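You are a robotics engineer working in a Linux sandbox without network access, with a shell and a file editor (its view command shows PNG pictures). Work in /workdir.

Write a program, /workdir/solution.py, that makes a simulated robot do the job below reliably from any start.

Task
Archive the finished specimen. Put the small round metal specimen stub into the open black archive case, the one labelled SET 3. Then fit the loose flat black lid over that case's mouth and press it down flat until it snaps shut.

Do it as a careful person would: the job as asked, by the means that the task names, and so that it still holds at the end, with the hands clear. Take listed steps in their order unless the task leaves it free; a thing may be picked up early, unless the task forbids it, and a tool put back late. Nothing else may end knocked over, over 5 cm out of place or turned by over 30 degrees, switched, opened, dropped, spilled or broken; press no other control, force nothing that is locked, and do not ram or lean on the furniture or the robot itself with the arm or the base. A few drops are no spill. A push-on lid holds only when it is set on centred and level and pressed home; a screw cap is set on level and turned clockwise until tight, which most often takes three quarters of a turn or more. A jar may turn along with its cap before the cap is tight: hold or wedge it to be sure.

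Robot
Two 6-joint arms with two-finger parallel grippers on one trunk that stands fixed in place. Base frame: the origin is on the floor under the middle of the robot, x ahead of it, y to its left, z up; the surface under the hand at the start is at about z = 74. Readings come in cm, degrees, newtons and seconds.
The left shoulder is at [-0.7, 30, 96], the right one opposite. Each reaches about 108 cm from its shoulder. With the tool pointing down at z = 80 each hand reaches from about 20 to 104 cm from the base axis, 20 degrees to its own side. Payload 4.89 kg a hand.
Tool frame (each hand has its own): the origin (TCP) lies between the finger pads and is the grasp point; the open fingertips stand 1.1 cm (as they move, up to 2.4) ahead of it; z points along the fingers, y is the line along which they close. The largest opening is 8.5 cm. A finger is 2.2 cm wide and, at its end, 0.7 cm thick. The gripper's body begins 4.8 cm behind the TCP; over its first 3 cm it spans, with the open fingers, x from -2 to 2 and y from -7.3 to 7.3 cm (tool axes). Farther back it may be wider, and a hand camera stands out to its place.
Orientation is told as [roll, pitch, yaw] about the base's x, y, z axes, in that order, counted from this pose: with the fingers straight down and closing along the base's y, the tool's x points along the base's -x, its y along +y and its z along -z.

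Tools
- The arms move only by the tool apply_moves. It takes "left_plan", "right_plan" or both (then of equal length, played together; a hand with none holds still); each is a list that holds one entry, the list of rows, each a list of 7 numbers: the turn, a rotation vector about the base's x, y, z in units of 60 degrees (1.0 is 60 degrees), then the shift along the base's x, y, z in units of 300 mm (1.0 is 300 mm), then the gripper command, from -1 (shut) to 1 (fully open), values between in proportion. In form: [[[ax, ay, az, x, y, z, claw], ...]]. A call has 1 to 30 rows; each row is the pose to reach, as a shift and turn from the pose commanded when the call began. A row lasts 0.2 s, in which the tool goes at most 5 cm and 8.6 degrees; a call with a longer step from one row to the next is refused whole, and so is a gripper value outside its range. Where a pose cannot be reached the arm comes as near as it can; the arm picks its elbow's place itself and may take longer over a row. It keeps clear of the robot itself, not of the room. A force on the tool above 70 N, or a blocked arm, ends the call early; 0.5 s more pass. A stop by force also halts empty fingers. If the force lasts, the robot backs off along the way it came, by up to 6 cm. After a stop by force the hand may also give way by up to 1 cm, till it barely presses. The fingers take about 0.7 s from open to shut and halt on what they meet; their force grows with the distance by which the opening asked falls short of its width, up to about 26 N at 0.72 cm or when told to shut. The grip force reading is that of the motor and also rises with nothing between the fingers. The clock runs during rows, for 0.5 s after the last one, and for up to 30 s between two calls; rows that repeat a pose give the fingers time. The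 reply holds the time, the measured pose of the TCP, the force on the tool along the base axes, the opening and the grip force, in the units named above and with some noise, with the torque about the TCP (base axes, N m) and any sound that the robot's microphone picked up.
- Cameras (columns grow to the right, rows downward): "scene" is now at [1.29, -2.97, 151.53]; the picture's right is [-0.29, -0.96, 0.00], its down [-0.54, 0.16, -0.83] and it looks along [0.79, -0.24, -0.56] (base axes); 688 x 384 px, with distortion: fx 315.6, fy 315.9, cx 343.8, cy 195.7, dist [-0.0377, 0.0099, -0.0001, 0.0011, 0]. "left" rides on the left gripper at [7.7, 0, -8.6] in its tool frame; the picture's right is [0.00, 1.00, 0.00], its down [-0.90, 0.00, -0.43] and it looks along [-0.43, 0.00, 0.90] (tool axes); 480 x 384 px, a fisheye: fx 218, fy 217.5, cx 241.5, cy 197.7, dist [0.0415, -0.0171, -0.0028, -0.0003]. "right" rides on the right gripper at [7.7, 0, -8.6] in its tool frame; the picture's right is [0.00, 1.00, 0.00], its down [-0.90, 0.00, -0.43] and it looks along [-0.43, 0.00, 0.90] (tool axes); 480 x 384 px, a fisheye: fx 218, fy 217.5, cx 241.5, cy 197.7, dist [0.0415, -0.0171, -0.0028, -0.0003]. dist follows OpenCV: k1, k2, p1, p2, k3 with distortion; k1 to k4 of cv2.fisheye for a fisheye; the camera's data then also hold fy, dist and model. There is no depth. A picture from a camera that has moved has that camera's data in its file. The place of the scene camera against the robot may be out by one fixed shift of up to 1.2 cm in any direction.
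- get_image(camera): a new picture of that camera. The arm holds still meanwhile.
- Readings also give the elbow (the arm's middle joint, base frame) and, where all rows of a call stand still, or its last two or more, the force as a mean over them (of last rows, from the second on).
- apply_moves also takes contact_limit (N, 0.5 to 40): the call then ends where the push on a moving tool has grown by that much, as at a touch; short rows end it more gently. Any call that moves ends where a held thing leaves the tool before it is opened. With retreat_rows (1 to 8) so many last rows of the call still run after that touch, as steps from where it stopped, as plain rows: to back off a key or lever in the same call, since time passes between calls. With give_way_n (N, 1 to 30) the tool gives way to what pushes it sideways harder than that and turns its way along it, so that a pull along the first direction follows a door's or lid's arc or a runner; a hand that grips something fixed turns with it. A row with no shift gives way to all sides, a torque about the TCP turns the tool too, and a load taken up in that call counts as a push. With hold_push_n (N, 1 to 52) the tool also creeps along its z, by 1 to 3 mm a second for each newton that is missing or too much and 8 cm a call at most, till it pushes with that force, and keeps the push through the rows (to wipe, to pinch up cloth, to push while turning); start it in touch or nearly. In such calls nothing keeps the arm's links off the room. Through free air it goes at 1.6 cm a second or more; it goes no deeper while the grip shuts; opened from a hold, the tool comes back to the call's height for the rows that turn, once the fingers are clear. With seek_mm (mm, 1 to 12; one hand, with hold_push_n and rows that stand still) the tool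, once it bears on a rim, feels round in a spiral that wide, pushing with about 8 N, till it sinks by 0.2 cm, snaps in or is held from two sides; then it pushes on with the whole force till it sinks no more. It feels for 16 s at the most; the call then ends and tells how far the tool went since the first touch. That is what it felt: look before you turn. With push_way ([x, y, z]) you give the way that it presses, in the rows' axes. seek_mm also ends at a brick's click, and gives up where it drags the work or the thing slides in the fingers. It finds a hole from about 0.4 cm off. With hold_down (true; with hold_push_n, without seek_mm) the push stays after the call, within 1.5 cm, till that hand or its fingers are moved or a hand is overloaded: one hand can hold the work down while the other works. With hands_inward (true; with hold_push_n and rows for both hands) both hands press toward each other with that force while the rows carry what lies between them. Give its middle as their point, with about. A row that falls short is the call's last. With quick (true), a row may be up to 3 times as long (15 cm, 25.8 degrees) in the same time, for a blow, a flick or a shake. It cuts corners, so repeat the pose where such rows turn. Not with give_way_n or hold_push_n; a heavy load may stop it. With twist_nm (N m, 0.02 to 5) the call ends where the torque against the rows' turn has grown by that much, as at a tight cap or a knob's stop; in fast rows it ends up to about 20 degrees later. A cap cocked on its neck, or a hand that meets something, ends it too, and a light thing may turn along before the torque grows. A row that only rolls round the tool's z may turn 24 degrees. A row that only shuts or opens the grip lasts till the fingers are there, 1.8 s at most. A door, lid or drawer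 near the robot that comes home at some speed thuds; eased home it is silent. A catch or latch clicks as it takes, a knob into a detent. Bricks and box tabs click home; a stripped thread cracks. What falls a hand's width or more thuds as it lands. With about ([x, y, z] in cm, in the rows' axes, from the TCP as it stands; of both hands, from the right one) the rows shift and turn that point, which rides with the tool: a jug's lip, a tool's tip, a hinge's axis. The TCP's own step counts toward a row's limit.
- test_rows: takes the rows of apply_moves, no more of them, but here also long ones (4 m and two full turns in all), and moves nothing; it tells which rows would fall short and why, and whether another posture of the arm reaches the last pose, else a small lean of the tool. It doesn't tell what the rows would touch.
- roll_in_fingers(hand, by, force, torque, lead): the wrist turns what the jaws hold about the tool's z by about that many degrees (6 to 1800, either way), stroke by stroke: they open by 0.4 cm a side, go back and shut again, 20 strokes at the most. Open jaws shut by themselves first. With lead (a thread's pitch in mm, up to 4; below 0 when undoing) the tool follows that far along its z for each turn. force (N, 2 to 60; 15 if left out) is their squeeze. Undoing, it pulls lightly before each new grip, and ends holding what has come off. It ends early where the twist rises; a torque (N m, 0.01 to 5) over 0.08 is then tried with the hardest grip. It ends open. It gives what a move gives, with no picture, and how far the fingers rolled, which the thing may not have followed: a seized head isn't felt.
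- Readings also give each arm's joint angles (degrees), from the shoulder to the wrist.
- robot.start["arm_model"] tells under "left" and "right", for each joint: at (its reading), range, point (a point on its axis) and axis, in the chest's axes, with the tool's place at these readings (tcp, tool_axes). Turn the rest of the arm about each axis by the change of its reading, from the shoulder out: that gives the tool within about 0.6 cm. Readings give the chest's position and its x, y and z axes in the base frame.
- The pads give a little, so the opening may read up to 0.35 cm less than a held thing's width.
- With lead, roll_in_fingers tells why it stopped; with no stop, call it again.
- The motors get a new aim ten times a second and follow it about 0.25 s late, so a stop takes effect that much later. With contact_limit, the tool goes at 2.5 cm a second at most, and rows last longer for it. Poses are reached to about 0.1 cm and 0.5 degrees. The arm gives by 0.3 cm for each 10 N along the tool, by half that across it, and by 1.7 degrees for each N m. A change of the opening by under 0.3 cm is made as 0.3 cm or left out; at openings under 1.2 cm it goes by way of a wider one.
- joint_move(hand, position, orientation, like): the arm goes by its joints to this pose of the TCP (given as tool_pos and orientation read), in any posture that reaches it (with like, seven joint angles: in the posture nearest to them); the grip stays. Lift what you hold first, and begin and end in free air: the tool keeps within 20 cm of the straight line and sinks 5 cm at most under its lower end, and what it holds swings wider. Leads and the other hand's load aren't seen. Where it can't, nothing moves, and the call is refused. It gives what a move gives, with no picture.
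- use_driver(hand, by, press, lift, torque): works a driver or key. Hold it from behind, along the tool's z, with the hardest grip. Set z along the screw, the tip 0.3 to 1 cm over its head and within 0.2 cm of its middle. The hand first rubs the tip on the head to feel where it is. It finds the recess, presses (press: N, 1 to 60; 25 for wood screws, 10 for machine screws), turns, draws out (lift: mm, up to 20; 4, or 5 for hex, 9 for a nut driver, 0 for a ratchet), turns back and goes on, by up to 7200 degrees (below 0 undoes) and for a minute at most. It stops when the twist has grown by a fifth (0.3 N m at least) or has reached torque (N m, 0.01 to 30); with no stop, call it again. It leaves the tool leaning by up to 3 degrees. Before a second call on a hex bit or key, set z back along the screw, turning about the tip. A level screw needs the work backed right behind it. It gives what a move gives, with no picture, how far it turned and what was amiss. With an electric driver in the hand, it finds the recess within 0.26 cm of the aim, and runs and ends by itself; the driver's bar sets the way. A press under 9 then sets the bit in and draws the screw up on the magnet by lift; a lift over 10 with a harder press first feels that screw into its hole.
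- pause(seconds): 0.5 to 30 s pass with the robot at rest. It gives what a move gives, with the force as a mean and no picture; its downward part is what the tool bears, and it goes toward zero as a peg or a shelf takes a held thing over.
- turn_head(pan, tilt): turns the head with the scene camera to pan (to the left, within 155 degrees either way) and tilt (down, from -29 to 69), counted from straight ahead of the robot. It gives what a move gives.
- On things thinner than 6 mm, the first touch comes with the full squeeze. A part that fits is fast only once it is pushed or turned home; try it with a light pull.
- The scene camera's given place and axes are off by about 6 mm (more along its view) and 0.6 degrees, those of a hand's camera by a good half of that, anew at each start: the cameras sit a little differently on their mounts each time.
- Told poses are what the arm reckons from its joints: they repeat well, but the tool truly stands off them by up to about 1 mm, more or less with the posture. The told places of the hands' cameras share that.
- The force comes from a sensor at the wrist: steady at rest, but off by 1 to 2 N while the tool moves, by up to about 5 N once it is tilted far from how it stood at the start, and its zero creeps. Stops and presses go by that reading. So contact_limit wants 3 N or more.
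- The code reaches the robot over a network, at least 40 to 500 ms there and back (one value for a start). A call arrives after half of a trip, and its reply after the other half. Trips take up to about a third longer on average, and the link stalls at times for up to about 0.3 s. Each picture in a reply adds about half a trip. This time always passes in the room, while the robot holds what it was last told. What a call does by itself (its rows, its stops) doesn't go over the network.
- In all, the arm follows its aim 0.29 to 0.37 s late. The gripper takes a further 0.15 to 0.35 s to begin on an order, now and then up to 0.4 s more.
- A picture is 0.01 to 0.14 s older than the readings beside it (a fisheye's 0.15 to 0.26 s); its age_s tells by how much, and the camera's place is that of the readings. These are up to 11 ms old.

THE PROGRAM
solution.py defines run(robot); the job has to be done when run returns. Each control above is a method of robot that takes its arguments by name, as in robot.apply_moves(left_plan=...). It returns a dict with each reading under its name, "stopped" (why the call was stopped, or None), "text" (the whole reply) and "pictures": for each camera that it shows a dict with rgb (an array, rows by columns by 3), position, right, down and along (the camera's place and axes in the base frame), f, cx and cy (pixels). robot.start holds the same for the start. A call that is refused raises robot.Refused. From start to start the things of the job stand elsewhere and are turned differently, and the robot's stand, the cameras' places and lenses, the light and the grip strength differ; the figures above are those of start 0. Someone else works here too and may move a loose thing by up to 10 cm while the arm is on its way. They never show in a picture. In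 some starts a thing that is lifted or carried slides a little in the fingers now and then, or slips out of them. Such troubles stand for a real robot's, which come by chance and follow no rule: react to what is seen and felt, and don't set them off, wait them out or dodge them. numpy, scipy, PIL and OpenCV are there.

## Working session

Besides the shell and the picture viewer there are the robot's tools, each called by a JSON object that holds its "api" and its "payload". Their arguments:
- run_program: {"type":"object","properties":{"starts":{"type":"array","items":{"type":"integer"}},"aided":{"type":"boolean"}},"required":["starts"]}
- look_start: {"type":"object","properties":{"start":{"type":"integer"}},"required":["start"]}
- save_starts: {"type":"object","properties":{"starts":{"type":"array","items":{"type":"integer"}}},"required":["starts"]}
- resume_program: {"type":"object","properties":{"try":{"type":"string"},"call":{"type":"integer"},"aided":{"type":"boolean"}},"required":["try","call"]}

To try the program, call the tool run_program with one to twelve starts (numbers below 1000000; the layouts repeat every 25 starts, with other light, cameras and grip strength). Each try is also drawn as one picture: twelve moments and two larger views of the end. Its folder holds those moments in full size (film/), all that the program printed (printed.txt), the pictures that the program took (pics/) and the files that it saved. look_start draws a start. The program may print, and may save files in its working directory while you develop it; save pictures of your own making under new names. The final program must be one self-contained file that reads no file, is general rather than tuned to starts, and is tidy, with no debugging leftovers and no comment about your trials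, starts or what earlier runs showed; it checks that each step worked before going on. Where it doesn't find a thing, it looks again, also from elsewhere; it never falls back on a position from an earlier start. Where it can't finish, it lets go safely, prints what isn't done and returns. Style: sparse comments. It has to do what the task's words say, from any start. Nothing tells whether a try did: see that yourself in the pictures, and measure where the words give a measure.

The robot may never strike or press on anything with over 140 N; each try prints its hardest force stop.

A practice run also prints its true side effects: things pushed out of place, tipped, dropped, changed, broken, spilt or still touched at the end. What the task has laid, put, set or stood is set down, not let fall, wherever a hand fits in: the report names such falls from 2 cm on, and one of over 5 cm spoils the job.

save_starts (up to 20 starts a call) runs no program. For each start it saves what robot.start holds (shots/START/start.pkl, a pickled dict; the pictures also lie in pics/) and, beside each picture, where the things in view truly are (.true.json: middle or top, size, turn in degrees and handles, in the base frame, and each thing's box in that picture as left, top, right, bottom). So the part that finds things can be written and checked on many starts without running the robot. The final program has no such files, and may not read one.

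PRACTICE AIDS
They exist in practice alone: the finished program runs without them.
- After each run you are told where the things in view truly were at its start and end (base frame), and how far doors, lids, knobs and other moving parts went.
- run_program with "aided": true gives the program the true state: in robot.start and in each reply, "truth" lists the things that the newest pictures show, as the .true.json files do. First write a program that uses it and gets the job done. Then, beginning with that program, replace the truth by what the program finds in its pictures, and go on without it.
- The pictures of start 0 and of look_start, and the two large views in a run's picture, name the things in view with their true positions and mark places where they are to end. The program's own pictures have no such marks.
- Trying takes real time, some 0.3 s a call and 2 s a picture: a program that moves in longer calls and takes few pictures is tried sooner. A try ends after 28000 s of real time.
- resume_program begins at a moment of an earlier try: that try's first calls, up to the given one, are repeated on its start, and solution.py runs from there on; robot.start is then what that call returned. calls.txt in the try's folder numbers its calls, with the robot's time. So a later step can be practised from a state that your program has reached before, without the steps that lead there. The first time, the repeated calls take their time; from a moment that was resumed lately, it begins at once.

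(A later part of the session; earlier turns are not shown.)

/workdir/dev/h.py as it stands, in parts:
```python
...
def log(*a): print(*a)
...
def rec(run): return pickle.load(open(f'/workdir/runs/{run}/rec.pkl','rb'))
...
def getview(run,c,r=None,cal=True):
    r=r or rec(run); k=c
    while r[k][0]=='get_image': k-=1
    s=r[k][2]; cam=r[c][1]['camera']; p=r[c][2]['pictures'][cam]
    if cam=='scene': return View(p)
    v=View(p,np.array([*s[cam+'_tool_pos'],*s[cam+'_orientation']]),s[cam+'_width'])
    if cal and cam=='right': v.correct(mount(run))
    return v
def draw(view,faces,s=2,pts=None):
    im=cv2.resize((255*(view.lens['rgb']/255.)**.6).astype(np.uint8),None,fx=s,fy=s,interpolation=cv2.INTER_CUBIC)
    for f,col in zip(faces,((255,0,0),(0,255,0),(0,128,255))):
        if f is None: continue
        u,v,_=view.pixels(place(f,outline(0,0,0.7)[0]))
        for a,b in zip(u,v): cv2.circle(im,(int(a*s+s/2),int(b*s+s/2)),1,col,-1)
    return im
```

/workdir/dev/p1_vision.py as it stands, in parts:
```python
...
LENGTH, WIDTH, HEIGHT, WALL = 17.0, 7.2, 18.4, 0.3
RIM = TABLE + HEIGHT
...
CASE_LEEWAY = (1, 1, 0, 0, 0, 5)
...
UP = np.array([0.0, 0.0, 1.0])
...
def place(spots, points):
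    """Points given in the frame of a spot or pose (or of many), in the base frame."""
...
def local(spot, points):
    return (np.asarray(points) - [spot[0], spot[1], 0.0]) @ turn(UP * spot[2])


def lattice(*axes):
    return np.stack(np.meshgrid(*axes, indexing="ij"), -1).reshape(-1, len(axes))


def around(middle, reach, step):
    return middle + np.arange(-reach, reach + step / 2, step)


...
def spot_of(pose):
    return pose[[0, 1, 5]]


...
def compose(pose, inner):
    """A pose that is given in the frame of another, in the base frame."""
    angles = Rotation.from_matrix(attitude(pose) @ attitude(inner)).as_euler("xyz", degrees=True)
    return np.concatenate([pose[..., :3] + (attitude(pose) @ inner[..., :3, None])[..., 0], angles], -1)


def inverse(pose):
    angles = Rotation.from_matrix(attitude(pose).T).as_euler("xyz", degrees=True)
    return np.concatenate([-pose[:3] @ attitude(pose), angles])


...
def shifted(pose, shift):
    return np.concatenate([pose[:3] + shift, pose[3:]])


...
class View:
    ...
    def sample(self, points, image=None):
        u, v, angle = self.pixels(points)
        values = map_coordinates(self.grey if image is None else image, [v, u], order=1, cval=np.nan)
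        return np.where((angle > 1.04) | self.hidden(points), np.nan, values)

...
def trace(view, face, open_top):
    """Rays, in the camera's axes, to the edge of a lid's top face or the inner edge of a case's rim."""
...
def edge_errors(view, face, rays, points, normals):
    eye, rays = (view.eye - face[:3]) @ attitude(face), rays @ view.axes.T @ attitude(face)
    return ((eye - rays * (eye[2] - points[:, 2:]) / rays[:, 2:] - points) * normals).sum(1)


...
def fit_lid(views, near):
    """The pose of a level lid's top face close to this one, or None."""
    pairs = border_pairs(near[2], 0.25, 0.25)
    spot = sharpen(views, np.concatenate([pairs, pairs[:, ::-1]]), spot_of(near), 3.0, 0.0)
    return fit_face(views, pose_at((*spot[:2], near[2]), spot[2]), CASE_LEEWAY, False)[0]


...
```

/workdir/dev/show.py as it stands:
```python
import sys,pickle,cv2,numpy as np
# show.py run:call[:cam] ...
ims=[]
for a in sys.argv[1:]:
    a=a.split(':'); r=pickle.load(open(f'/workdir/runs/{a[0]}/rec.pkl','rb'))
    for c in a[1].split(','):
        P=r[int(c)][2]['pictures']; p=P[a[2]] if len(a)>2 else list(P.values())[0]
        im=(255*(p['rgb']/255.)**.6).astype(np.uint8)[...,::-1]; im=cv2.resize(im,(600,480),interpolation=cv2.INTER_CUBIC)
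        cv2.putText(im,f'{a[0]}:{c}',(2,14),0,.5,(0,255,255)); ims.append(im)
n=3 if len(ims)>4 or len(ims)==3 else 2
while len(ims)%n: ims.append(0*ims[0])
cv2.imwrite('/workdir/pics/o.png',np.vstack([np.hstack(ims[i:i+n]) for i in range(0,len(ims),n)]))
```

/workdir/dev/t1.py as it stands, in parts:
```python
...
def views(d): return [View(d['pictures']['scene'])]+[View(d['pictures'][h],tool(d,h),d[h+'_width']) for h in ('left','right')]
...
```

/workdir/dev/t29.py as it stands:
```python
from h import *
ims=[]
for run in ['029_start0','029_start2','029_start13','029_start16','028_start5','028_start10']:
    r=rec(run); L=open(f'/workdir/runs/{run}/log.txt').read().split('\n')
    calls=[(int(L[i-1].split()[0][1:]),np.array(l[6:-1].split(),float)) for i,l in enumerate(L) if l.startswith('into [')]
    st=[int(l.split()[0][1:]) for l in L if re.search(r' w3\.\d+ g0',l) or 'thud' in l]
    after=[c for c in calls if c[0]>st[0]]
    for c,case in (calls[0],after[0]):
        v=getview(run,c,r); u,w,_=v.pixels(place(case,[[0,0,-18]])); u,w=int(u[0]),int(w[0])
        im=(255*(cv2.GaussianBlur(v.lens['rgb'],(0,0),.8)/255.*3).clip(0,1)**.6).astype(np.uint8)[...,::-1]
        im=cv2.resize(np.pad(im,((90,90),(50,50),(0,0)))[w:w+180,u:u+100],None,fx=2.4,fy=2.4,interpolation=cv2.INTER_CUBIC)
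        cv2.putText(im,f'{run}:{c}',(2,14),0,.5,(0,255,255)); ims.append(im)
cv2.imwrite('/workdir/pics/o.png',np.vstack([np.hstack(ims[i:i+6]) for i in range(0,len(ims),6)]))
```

View /workdir/pics/o.png

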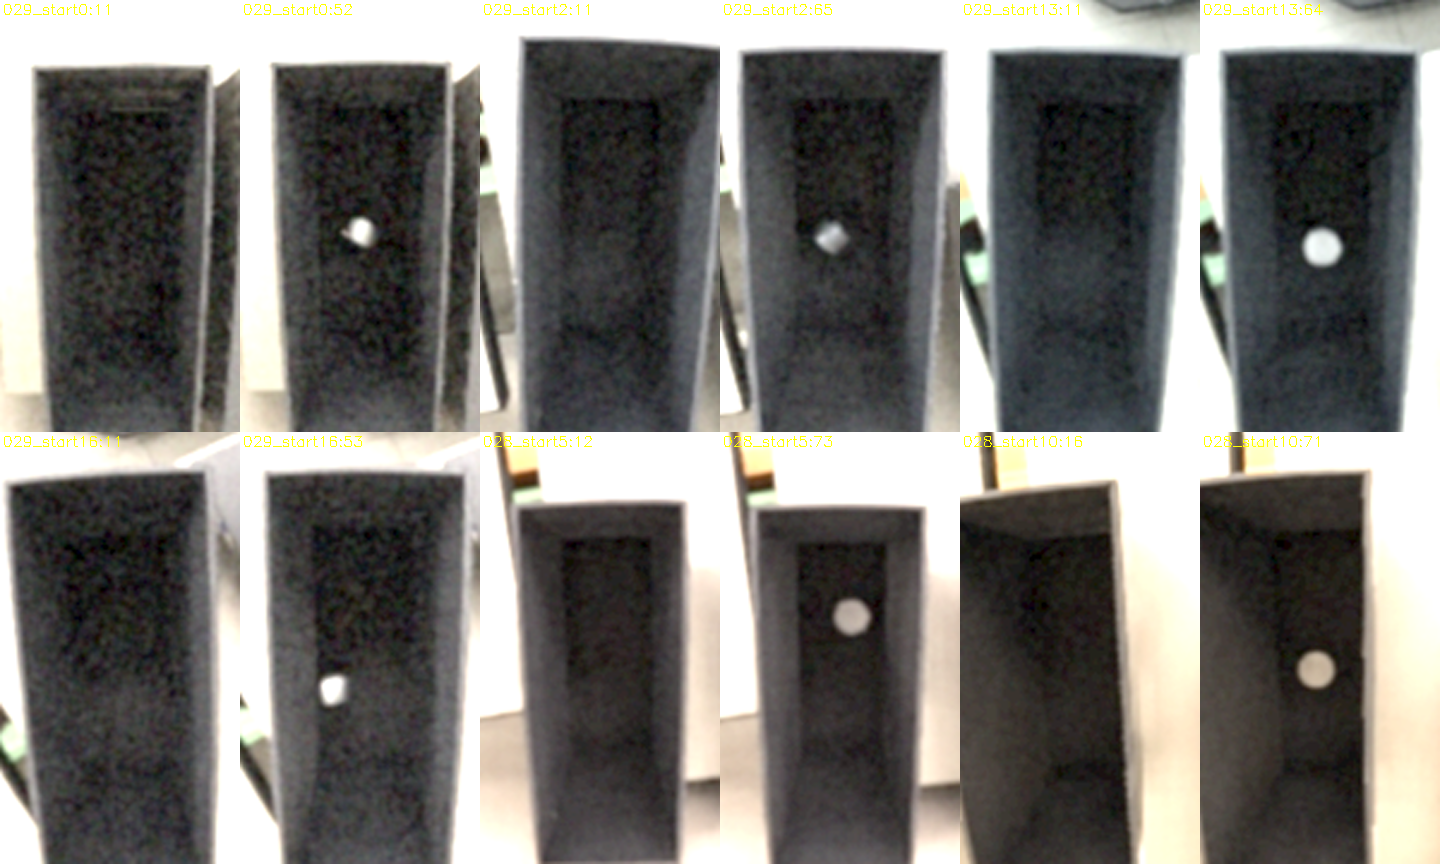

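```bash
cd /workdir/dev; cat > t30.py <<'EOF'
from h import *
def glint(view, case):
    floor = place(case, lattice(np.arange(-7, 7.1, 0.25), np.arange(-2, 2.1, 0.25), [1.6 - HEIGHT]))
    cross = view.eye + (floor - view.eye) * (RIM - view.eye[2]) / (floor[:, 2:] - view.eye[2])
    x, y, _ = local(spot_of(case), cross).T
    floor = floor[(np.abs(x) < LENGTH / 2 - 1.3) & (np.abs(y) < WIDTH / 2 - 1.3)]
    shades = view.sample(floor, cv2.GaussianBlur(view.grey, (0, 0), 2.0))
    return len(floor), (np.nanmax(shades) - np.nanmedian(shades)) / view.bright, np.nanmax(shades) / np.nanmedian(shades), np.nanmedian(shades)/view.bright
for p in sorted(glob.glob('/workdir/runs/02[2489]_start*/rec.pkl')):
    run=p.split('/')[-2]
    r=rec(run); L=open(f'/workdir/runs/{run}/log.txt').read().split('\n')
    calls=[(int(L[i-1].split()[0][1:]),np.array(l[6:-1].split(),float)) for i,l in enumerate(L) if l.startswith('into [')]
    st=[int(l.split()[0][1:]) for l in L if re.search(r' w3\.\d+ g0',l) or 'thud' in l]
    after=[c for c in calls if st and c[0]>st[0]]
    print(run,*[np.array(glint(getview(run,c,r),case)) for c,case in calls[:1]+after[:1]])
EOF
python3 t30.py
```

```text
022_start0 [969.     0.03   1.95   0.03] [969.     0.19   8.79   0.02]
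022_start10 [684.     0.02   1.79   0.03] [684.     0.21   8.81   0.03]
022_start12 [969.     0.05   3.17   0.02] [969.     0.23   8.54   0.03]
022_start13 [969.     0.04   2.47   0.03] [969.     0.04   2.44   0.03]
022_start2 [969.     0.04   2.12   0.03] [969.     0.37  13.25   0.03]
022_start5 [969.     0.02   1.92   0.03] [969.     0.02   1.9    0.02]
022_start6 [969.     0.03   2.06   0.03] [969.     0.15   6.15   0.03]
022_start7 [969.     0.04   2.34   0.03] [969.     0.69  21.71   0.03]
022_start8 [969.     0.01   1.68   0.02] [969.     0.28  16.79   0.02]
022_start9 [969.     0.04   2.2    0.03] [969.     0.07   3.1    0.03]
024_start0 [969.     0.02   1.88   0.03] [969.     0.03   2.04   0.02]
024_start10 [570.     0.02   1.84   0.03]
024_start12 [969.     0.05   2.76   0.03] [969.     0.17   7.67   0.03]
024_start16 [969.     0.05   2.57   0.03] [969.     0.39   9.02   0.05]
024_start20 [969.     0.01   1.45   0.02] [969.     0.05   3.97   0.02]
024_start23 [969.     0.01   1.53   0.02] [969.     0.05   3.81   0.02]
024_start5 [969.     0.02   1.91   0.03] [969.     0.15   7.03   0.03]
024_start6 [969.     0.03   2.01   0.03] [969.     0.22   8.89   0.03]
028_start0 [969.     0.02   1.94   0.03]
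028_start10 [570.     0.02   1.71   0.02] [684.     0.41  16.5    0.03]
028_start13 [969.     0.04   2.47   0.03] [969.     0.44  11.61   0.04]
028_start16 [969.     0.05   2.52   0.03] [969.     0.64  22.45   0.03]
028_start2 [969.     0.04   2.06   0.03] [969.     0.12   4.69   0.03]
028_start5 [969.     0.02   1.85   0.03] [969.     0.32  11.7    0.03]
029_start0 [969.     0.02   1.91   0.03] [969.     0.59  23.49   0.03]
029_start10 [570.     0.02   1.75   0.03]
029_start13 [969.     0.04   2.47   0.03] [969.     0.73  28.66   0.03]
029_start16 [969.     0.05   2.52   0.03] [969.     0.86  24.65   0.04]
029_start2 [969.     0.04   2.09   0.03] [969.     0.35  11.93   0.03]
```

```bash
cd /workdir/dev; sed -i "s/for run in \[.*\]:/for run in ['022_start13','022_start5','022_start9','024_start0','024_start20','024_start23']:/; s/255.\*3).clip/255.*6).clip/" t29.py; python3 t29.py
```

```text
(no output)
```

View /workdir/pics/o.png

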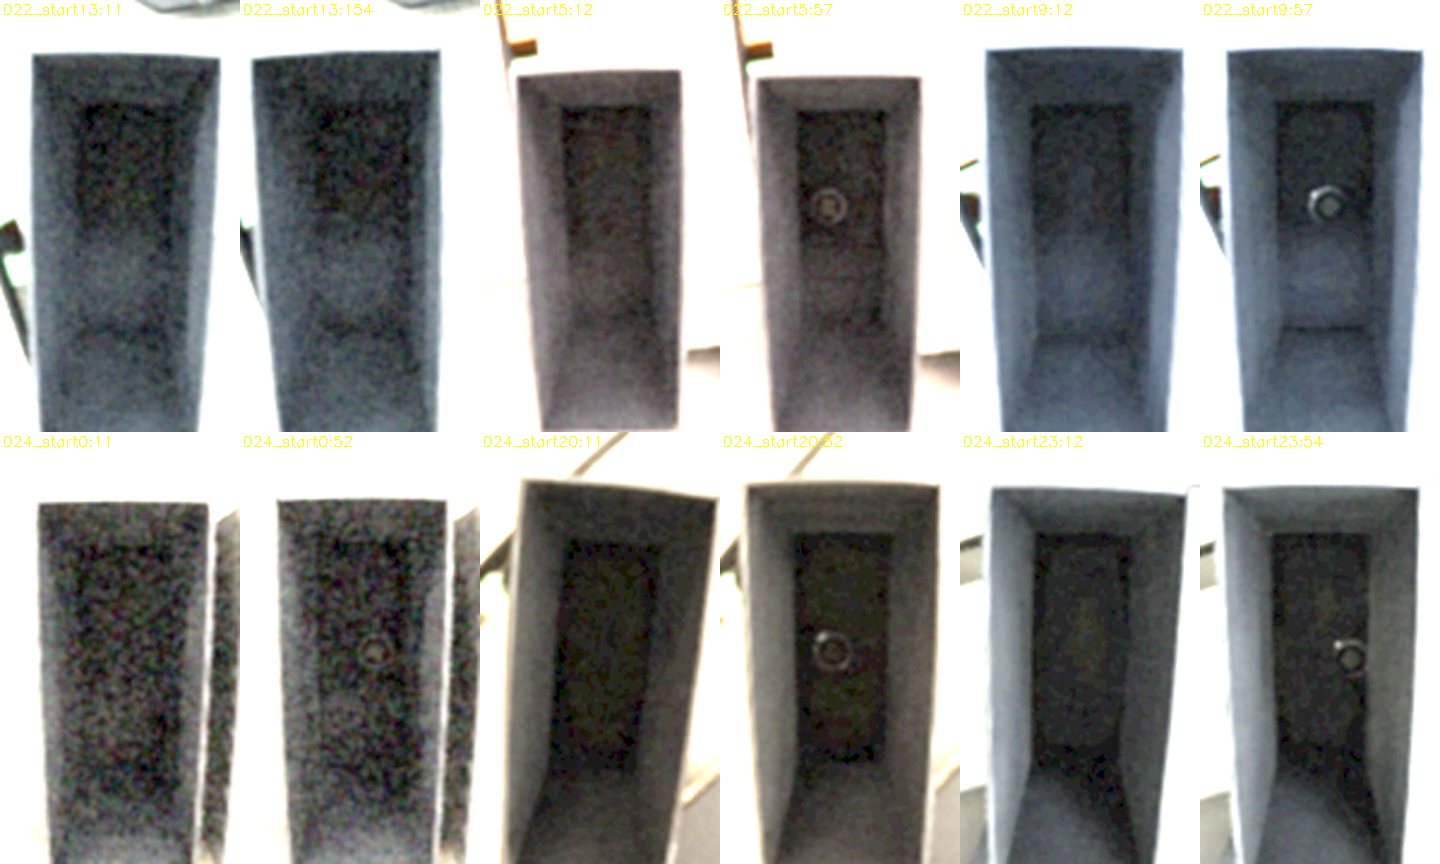

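```bash
cd /workdir/dev; cat > t31.py <<'EOF'
from h import *
def glint(views, case):
    middles = place(case, lattice(around(0, 7, 0.15), around(0, 2.1, 0.15), [2 - HEIGHT]))
    ring = np.array([(np.cos(a), np.sin(a), 0) for a in np.radians(np.arange(0, 360, 10))])
    view = views[0]
    grey = cv2.GaussianBlur(np.mean([v.grey for v in views], 0), (0, 0), 0.6)
    inner, rim, outer = (view.sample(middles[:, None] + r * ring, grey).mean(1) for r in (0.8, 1.15, 1.6))
    cross = view.eye + (middles - view.eye) * (RIM - view.eye[2]) / (middles[:, 2:] - view.eye[2])
    x, y, _ = local(spot_of(case), cross).T
    ok = (np.abs(x) < LENGTH / 2 - 1.5) & (np.abs(y) < WIDTH / 2 - 1.5)
    out=[]
    for resp in (rim - outer, rim - np.minimum(inner, outer), rim - (inner+outer)/2):
        resp = resp[ok]; m=np.nanmedian(resp)
        out.append((np.nanmax(resp)-m) / (1.48 * np.nanmedian(np.abs(resp - m))))
    return out+[np.nanmax((rim-outer)[ok])]
for p in sorted(glob.glob('/workdir/runs/0[12]*_start*/rec.pkl')):
    run=p.split('/')[-2]
    if run<'019': continue
    r=rec(run); L=open(f'/workdir/runs/{run}/log.txt').read().split('\n')
    calls=[(int(L[i-1].split()[0][1:]),np.array(l[6:-1].split(),float)) for i,l in enumerate(L) if l.startswith('into [')]
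    st=[int(l.split()[0][1:]) for l in L if re.search(r' w3\.\d+ g0',l)]
    after=[c for c in calls if st and c[0]>st[0]]
    print(run,*[np.array(glint([getview(run,c,r)],case)).round(1) for c,case in calls[:1]+after[:1]])
EOF
python3 t31.py
```

```text
019_start0 [3.6 4.5 3.5 1.9]
019_start1 [2.5 5.7 2.9 0.9] [48.3 78.6 15.2 39.8]
019_start2 [3.1 3.8 3.  1.3]
019_start3 [2.4 7.2 3.1 0.9] [29.5 51.9  8.6 29.1]
019_start4 [2.6 8.4 4.  0.7] [13.2 21.3 21.4  4.5]
019_start5 [3.3 4.6 4.3 1.1]
020_start12 [3.6 4.  3.4 1.2]
020_start9 [2.7 3.7 2.9 0.9]
021_start0 [3.5 3.8 3.3 1.8]
021_start11 [3.1 3.5 3.3 1. ]
021_start22 [3.  7.6 2.8 1.1]
021_start7 [2.9 4.3 3.7 1.3]
022_start0 [2.9 3.5 3.7 1.7] [12.  13.9  6.2  8.1]
022_start10 [2.5 5.4 3.4 0.7] [28.4 33.1  8.4  9.1]
022_start12 [3.5 3.6 3.4 1.2] [13.9 17.4 10.   5.9]
022_start13 [2.7 3.  3.5 1.1]
022_start2 [3.1 4.1 3.  1.5]
022_start5 [2.5 5.9 2.9 0.9] [ 8.6 12.9 12.8  3.7]
022_start6 [3.1 4.5 3.6 1.4] [ 9.1 12.3  7.8  5.4]
022_start7 [3.  4.8 3.5 1.4] [40.3 53.6 34.1 19.2]
022_start8 [2.6 3.5 2.7 0.7] [24.1 32.8  7.7 11.6]
022_start9 [2.2 3.2 2.7 0.7] [12.  18.9 25.6  5.8]
023_start0
024_start0 [2.7 3.6 3.3 1.6] [6.2 6.6 7.8 3.2]
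024_start10 [3.6 7.7 4.  0.9]
024_start12 [3.3 3.5 3.6 1.1] [16.  21.7 20.2  7.9]
024_start16 [3.  3.8 3.2 1.6] [32.5 37.7 10.2 28.4]
024_start20 [2.1 6.2 2.8 0.4] [10.9 19.6 17.2  3.9]
024_start23 [2.5 4.9 2.7 0.6] [ 6.  20.7 14.8  2.3]
024_start5 [2.6 6.  3.1 0.8] [27.3 39.7  9.8 11.2]
024_start6 [3.2 4.6 3.4 1.4] [10.7 14.5 10.9  6.2]
025_start10 [3.3 8.2 4.1 0.8]
025_start2 [3.2 4.4 3.1 1.4]
025_start5 [2.7 5.9 3.  0.9]
026_start10
026_start13
026_start2
027_start13 [2.8 3.1 3.4 1.2]
028_start0 [2.8 3.1 3.8 1.6]
028_start10 [2.7 5.5 3.3 0.6] [55.8 60.8  9.2 23.6]
028_start13 [2.5 2.8 3.4 1.1] [40.2 53.6 13.3 29.4]
028_start16 [2.8 3.6 3.1 1.5] [25.2 26.8 20.7 14.2]
028_start2 [2.9 4.3 3.1 1.4] [12.9 16.8  4.1  7.1]
028_start5 [2.8 6.4 3.2 0.9] [33.7 57.4 13.  26.4]
029_start0 [2.8 4.  3.3 1.7] [26.3 28.9 12.1 20.9]
029_start10 [3.3 6.5 3.8 0.7]
029_start13 [2.4 3.  3.4 1. ]
029_start16 [3.2 3.6 3.5 1.7] [40.4 54.  27.1 31. ]
029_start2 [3.1 3.7 3.2 1.5] [14.7 21.4 13.4 12.1]
```

```bash
cd /workdir/dev; grep -n "image right" /workdir/runs/029_start10/log.txt | head -12 | tr '\n' ' '; python3 show.py 029_start10:8,34,45,50
```

```text
3:   #3 image right 8:   #8 image right 10:   #10 image right 14:   #12 image right 17:   #14 image right 20:   #17 image right 22:   #19 image right 43:   #34 image right 58:   #45 image right 62:   #47 image right 65:   #48 image right 68:   #50 image right 
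```

View /workdir/pics/o.png

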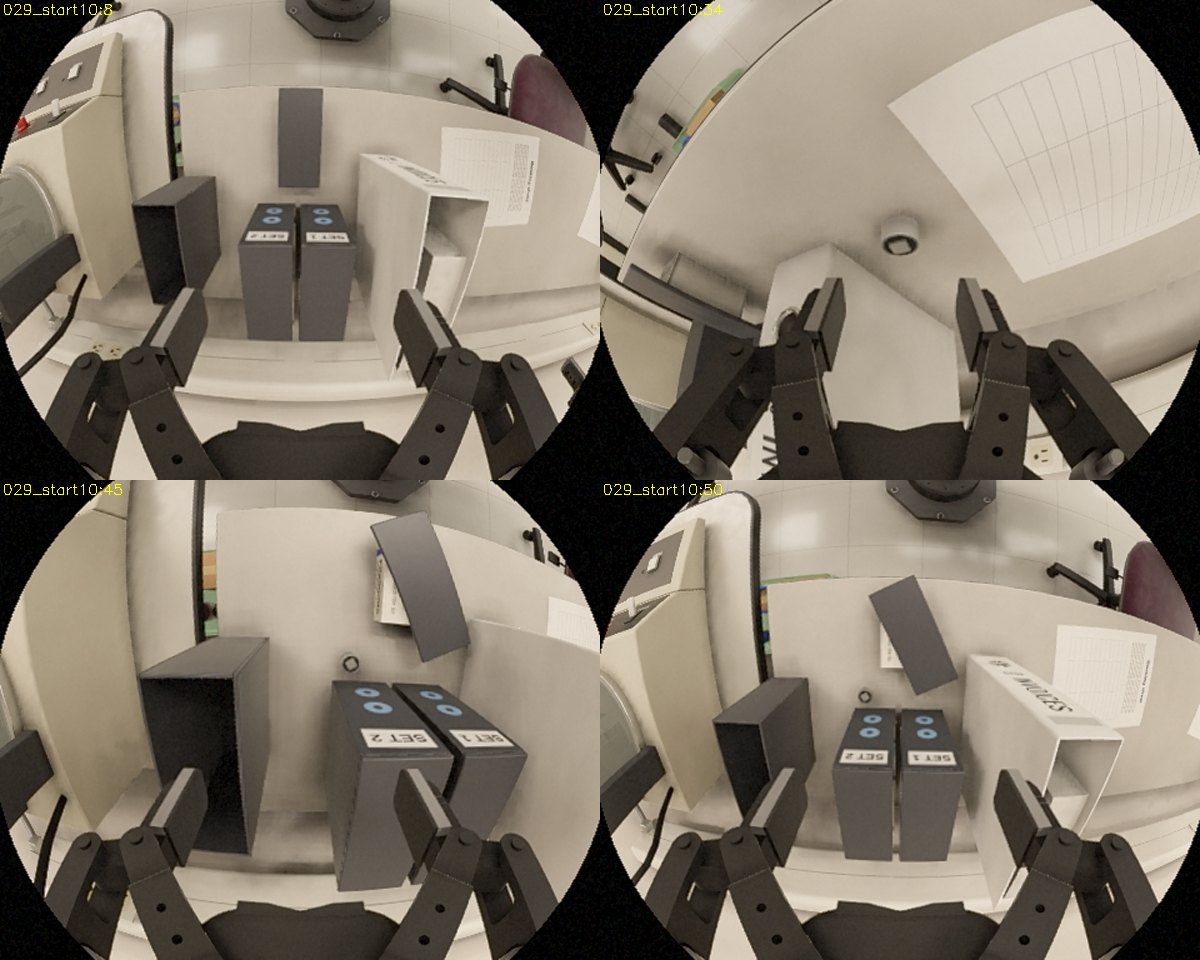

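```bash
cd /workdir/dev; cat > t32.py <<'EOF'
from h import *
ims=[]
for run in ['029_start0','029_start2','029_start13','029_start16','028_start5','028_start10','028_start2','028_start13','028_start16']:
    r=rec(run); L=open(f'/workdir/runs/{run}/log.txt').read().split('\n')
    i0=[i for i,l in enumerate(L) if l.startswith('seat')][0]
    case=[np.array(l[6:-1].split(),float) for l in L[:i0] if l.startswith('into [')][-1]
    i=[i for i,l in enumerate(L) if l.startswith('lid ') and i>i0][0]
    c=int(L[i-1].split()[0][1:]); v=getview(run,c,r)
    lid=fit_lid([v],shifted(case,.6*UP)+[0,0,0,0,0,0]); 
    if lid is None: print(run,'nolid'); continue
    v.held_lid=lid
    out=[]
    for d in ([0,0,0],[.3,.3,1],[-.3,-.3,-1]):
        f=case+[*d[:2],0,0,0,d[2]]; g=f
        unknown=np.zeros(6); lee=np.maximum(CASE_LEEWAY,1e-4)
        for _ in range(4):
            t=trace(v,f,True)
            unknown=least_squares(lambda u: np.concatenate([edge_errors(v,compose(g,u*lee),*t[:3]),0.02*u]),unknown,loss='cauchy',f_scale=.06).x
            f=compose(g,unknown*lee)
        good=np.abs(edge_errors(v,f,*t[:3]))<.13
        out+=[compose(inverse(case),f)[[0,1,5]],np.abs(t[2][good]).sum(0)[:2],t[3]]
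    print(run,compose(inverse(case),lid)[[0,1,5]],*out)
    ims.append(draw(v,[f,lid],1.25)[:400,100:500])
while len(ims)%3: ims.append(0*ims[0])
cv2.imwrite('/workdir/pics/o.png',np.vstack([np.hstack(ims[i:i+3]) for i in range(0,len(ims),3)])[...,::-1])
EOF
python3 t32.py; grep -h "^lid\|^grip" /workdir/runs/029_start{0,2,13,16}/log.txt
```

```text
029_start0 [-0.54 -2.34  0.02] [0.05 0.04 0.19] [2. 8.] 10 [0.05 0.04 0.19] [2. 8.] 10 [-0.3  -0.31  2.02] [0. 4.] 10
029_start2 [-0.31 -2.35  0.33] [-0.05  0.03 -0.02] [2. 9.] 11 [-0.05  0.03 -0.01] [2. 9.] 11 [-0.25 -0.43  0.22] [0. 9.] 13
029_start13 [ 0.02  2.31 -0.18] [-0.03 -0.17 -0.65] [1. 8.] 11 [ 0.02 -0.12 -0.6 ] [1. 8.] 11 [-0.16 -0.24 -0.27] [1. 7.] 11
029_start16 [-0.02  2.34 -0.3 ] [ 0.14 -0.15  0.1 ] [1. 7.] 11 [0.13 0.4  1.  ] [0. 0.] 13 [-0.2  -0.16  0.22] [1. 7.] 11
028_start5 [-0.47  0.18 -0.04] [0. 0. 0.] [0. 0.] 0 [0.27 0.33 1.  ] [0. 0.] 0 [-0.27 -0.33 -1.  ] [0. 0.] 0
028_start10 [ 0.05  2.35 -0.22] [ 0.05 -0.07 -0.48] [2. 9.] 11 [ 0.04 -0.06 -0.42] [ 2. 10.] 12 [-0.16 -0.26 -0.01] [1. 9.] 11
028_start2 [ 0.05 -2.38  0.22] [0.05 0.   0.02] [ 2. 11.] 13 [0.05 0.   0.02] [ 2. 11.] 13 [-0.25 -0.46  0.43] [ 0. 10.] 13
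028_start13 [ 0.03  2.33 -0.25] [-0.02 -0.2  -0.61] [1. 8.] 11 [0.21 0.37 1.  ] [0. 0.] 13 [-0.11 -0.25 -0.38] [1. 7.] 11
028_start16 [-0.01  2.39 -0.53] [-0.19 -0.2  -0.34] [1. 8.] 12 [-0.01 -0.11 -0.34] [ 1. 10.] 12 [-0.27 -0.23 -0.09] [1. 6.] 11
lid [53.98 -5.01 78.1  -0.   -0.   -0.17] [-21.03  12.33 -14.9   -0.    -0.     0.04] 0.0
grip (array([ 0.  ,  0.  , -1.18,  0.  ,  0.  ,  0.  ]), array([ 70.96, -19.79,  93.  ,   0.  ,   0.  ,  -0.21])) 1.3
lid [ 70.97 -19.74  93.     0.    -0.    -0.07] [-3.99 -2.35  0.    0.   -0.    0.14] 0.39
grip (array([ -0.35,   0.  ,   1.33,   0.  , -12.  ,   0.  ]), array([ 74.97, -17.41,  93.  ,   0.  ,   0.  ,  -0.21])) 1.3
lid [ 74.97 -17.47  93.     0.    -0.    -0.69] [ 0.01 -0.06  0.    0.   -0.   -0.48] 0.0
lid [64.23 -9.99 78.1  -0.   -0.   -0.01] [-15.67  12.86 -14.9   -0.    -0.     8.91] 0.0
grip (array([ 0.  ,  0.  , -1.18,  0.  ,  0.  ,  0.  ]), array([ 77.35, -27.5 ,  93.  ,   0.  ,   0.  ,  -8.92])) 1.3
lid [ 77.05 -27.41  93.     0.     0.    -8.58] [-0.31 -2.36 -0.    0.    0.    0.34] 0.25
grip (array([0.  , 0.  , 1.14, 0.  , 0.  , 0.  ]), array([ 77.72, -25.13,  93.  ,   0.  ,   0.  ,  -8.92])) 1.3
lid [ 77.91 -25.17  93.     0.    -0.    -9.64] [ 0.19 -0.02  0.    0.   -0.   -0.72] 0.0
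lid [54.13 -9.98 78.1  -0.    0.   -0.01] [ -4.18  14.57 -14.9   -0.     0.    15.97] 0.0
grip (array([ 0.  ,  0.  , -1.18,  0.  ,  0.  ,  0.  ]), array([ 54.8 , -22.83,  93.  ,   0.  ,   0.  , -15.98])) 1.3
lid [ 54.79 -22.93  93.    -0.    -0.   -16.17] [ 0.02  2.31  0.   -0.   -0.   -0.19] 0.25
grip (array([0.  , 0.  , 1.14, 0.  , 0.  , 0.  ]), array([ 54.14, -25.14,  93.  ,   0.  ,   0.  , -15.98])) 1.3
lid [ 54.16 -25.13  93.     0.    -0.   -15.67] [ 0.02  0.02  0.    0.   -0.    0.3 ] 0.0
lid [ 54.12 -15.06  78.1    0.    -0.    -0.5 ] [ -6.34  11.52 -14.9    0.    -0.    26.38] 0.0
grip (array([ 0.  ,  0.  , -1.18,  0.  ,  0.  ,  0.  ]), array([ 55.66, -26.06,  93.  ,   0.  ,   0.  , -26.87])) 0.84
lid [ 55.62 -26.11  93.    -0.     0.   -27.17] [-0.02  2.34 -0.   -0.    0.   -0.29] 0.25
grip (array([0.  , 0.  , 1.14, 0.  , 0.  , 0.  ]), array([ 54.58, -28.2 ,  93.  ,   0.  ,   0.  , -26.87])) 1.3
lid [ 54.54 -28.19  93.     0.    -0.   -26.59] [-0.04 -0.01  0.    0.   -0.    0.28] 0.0
```

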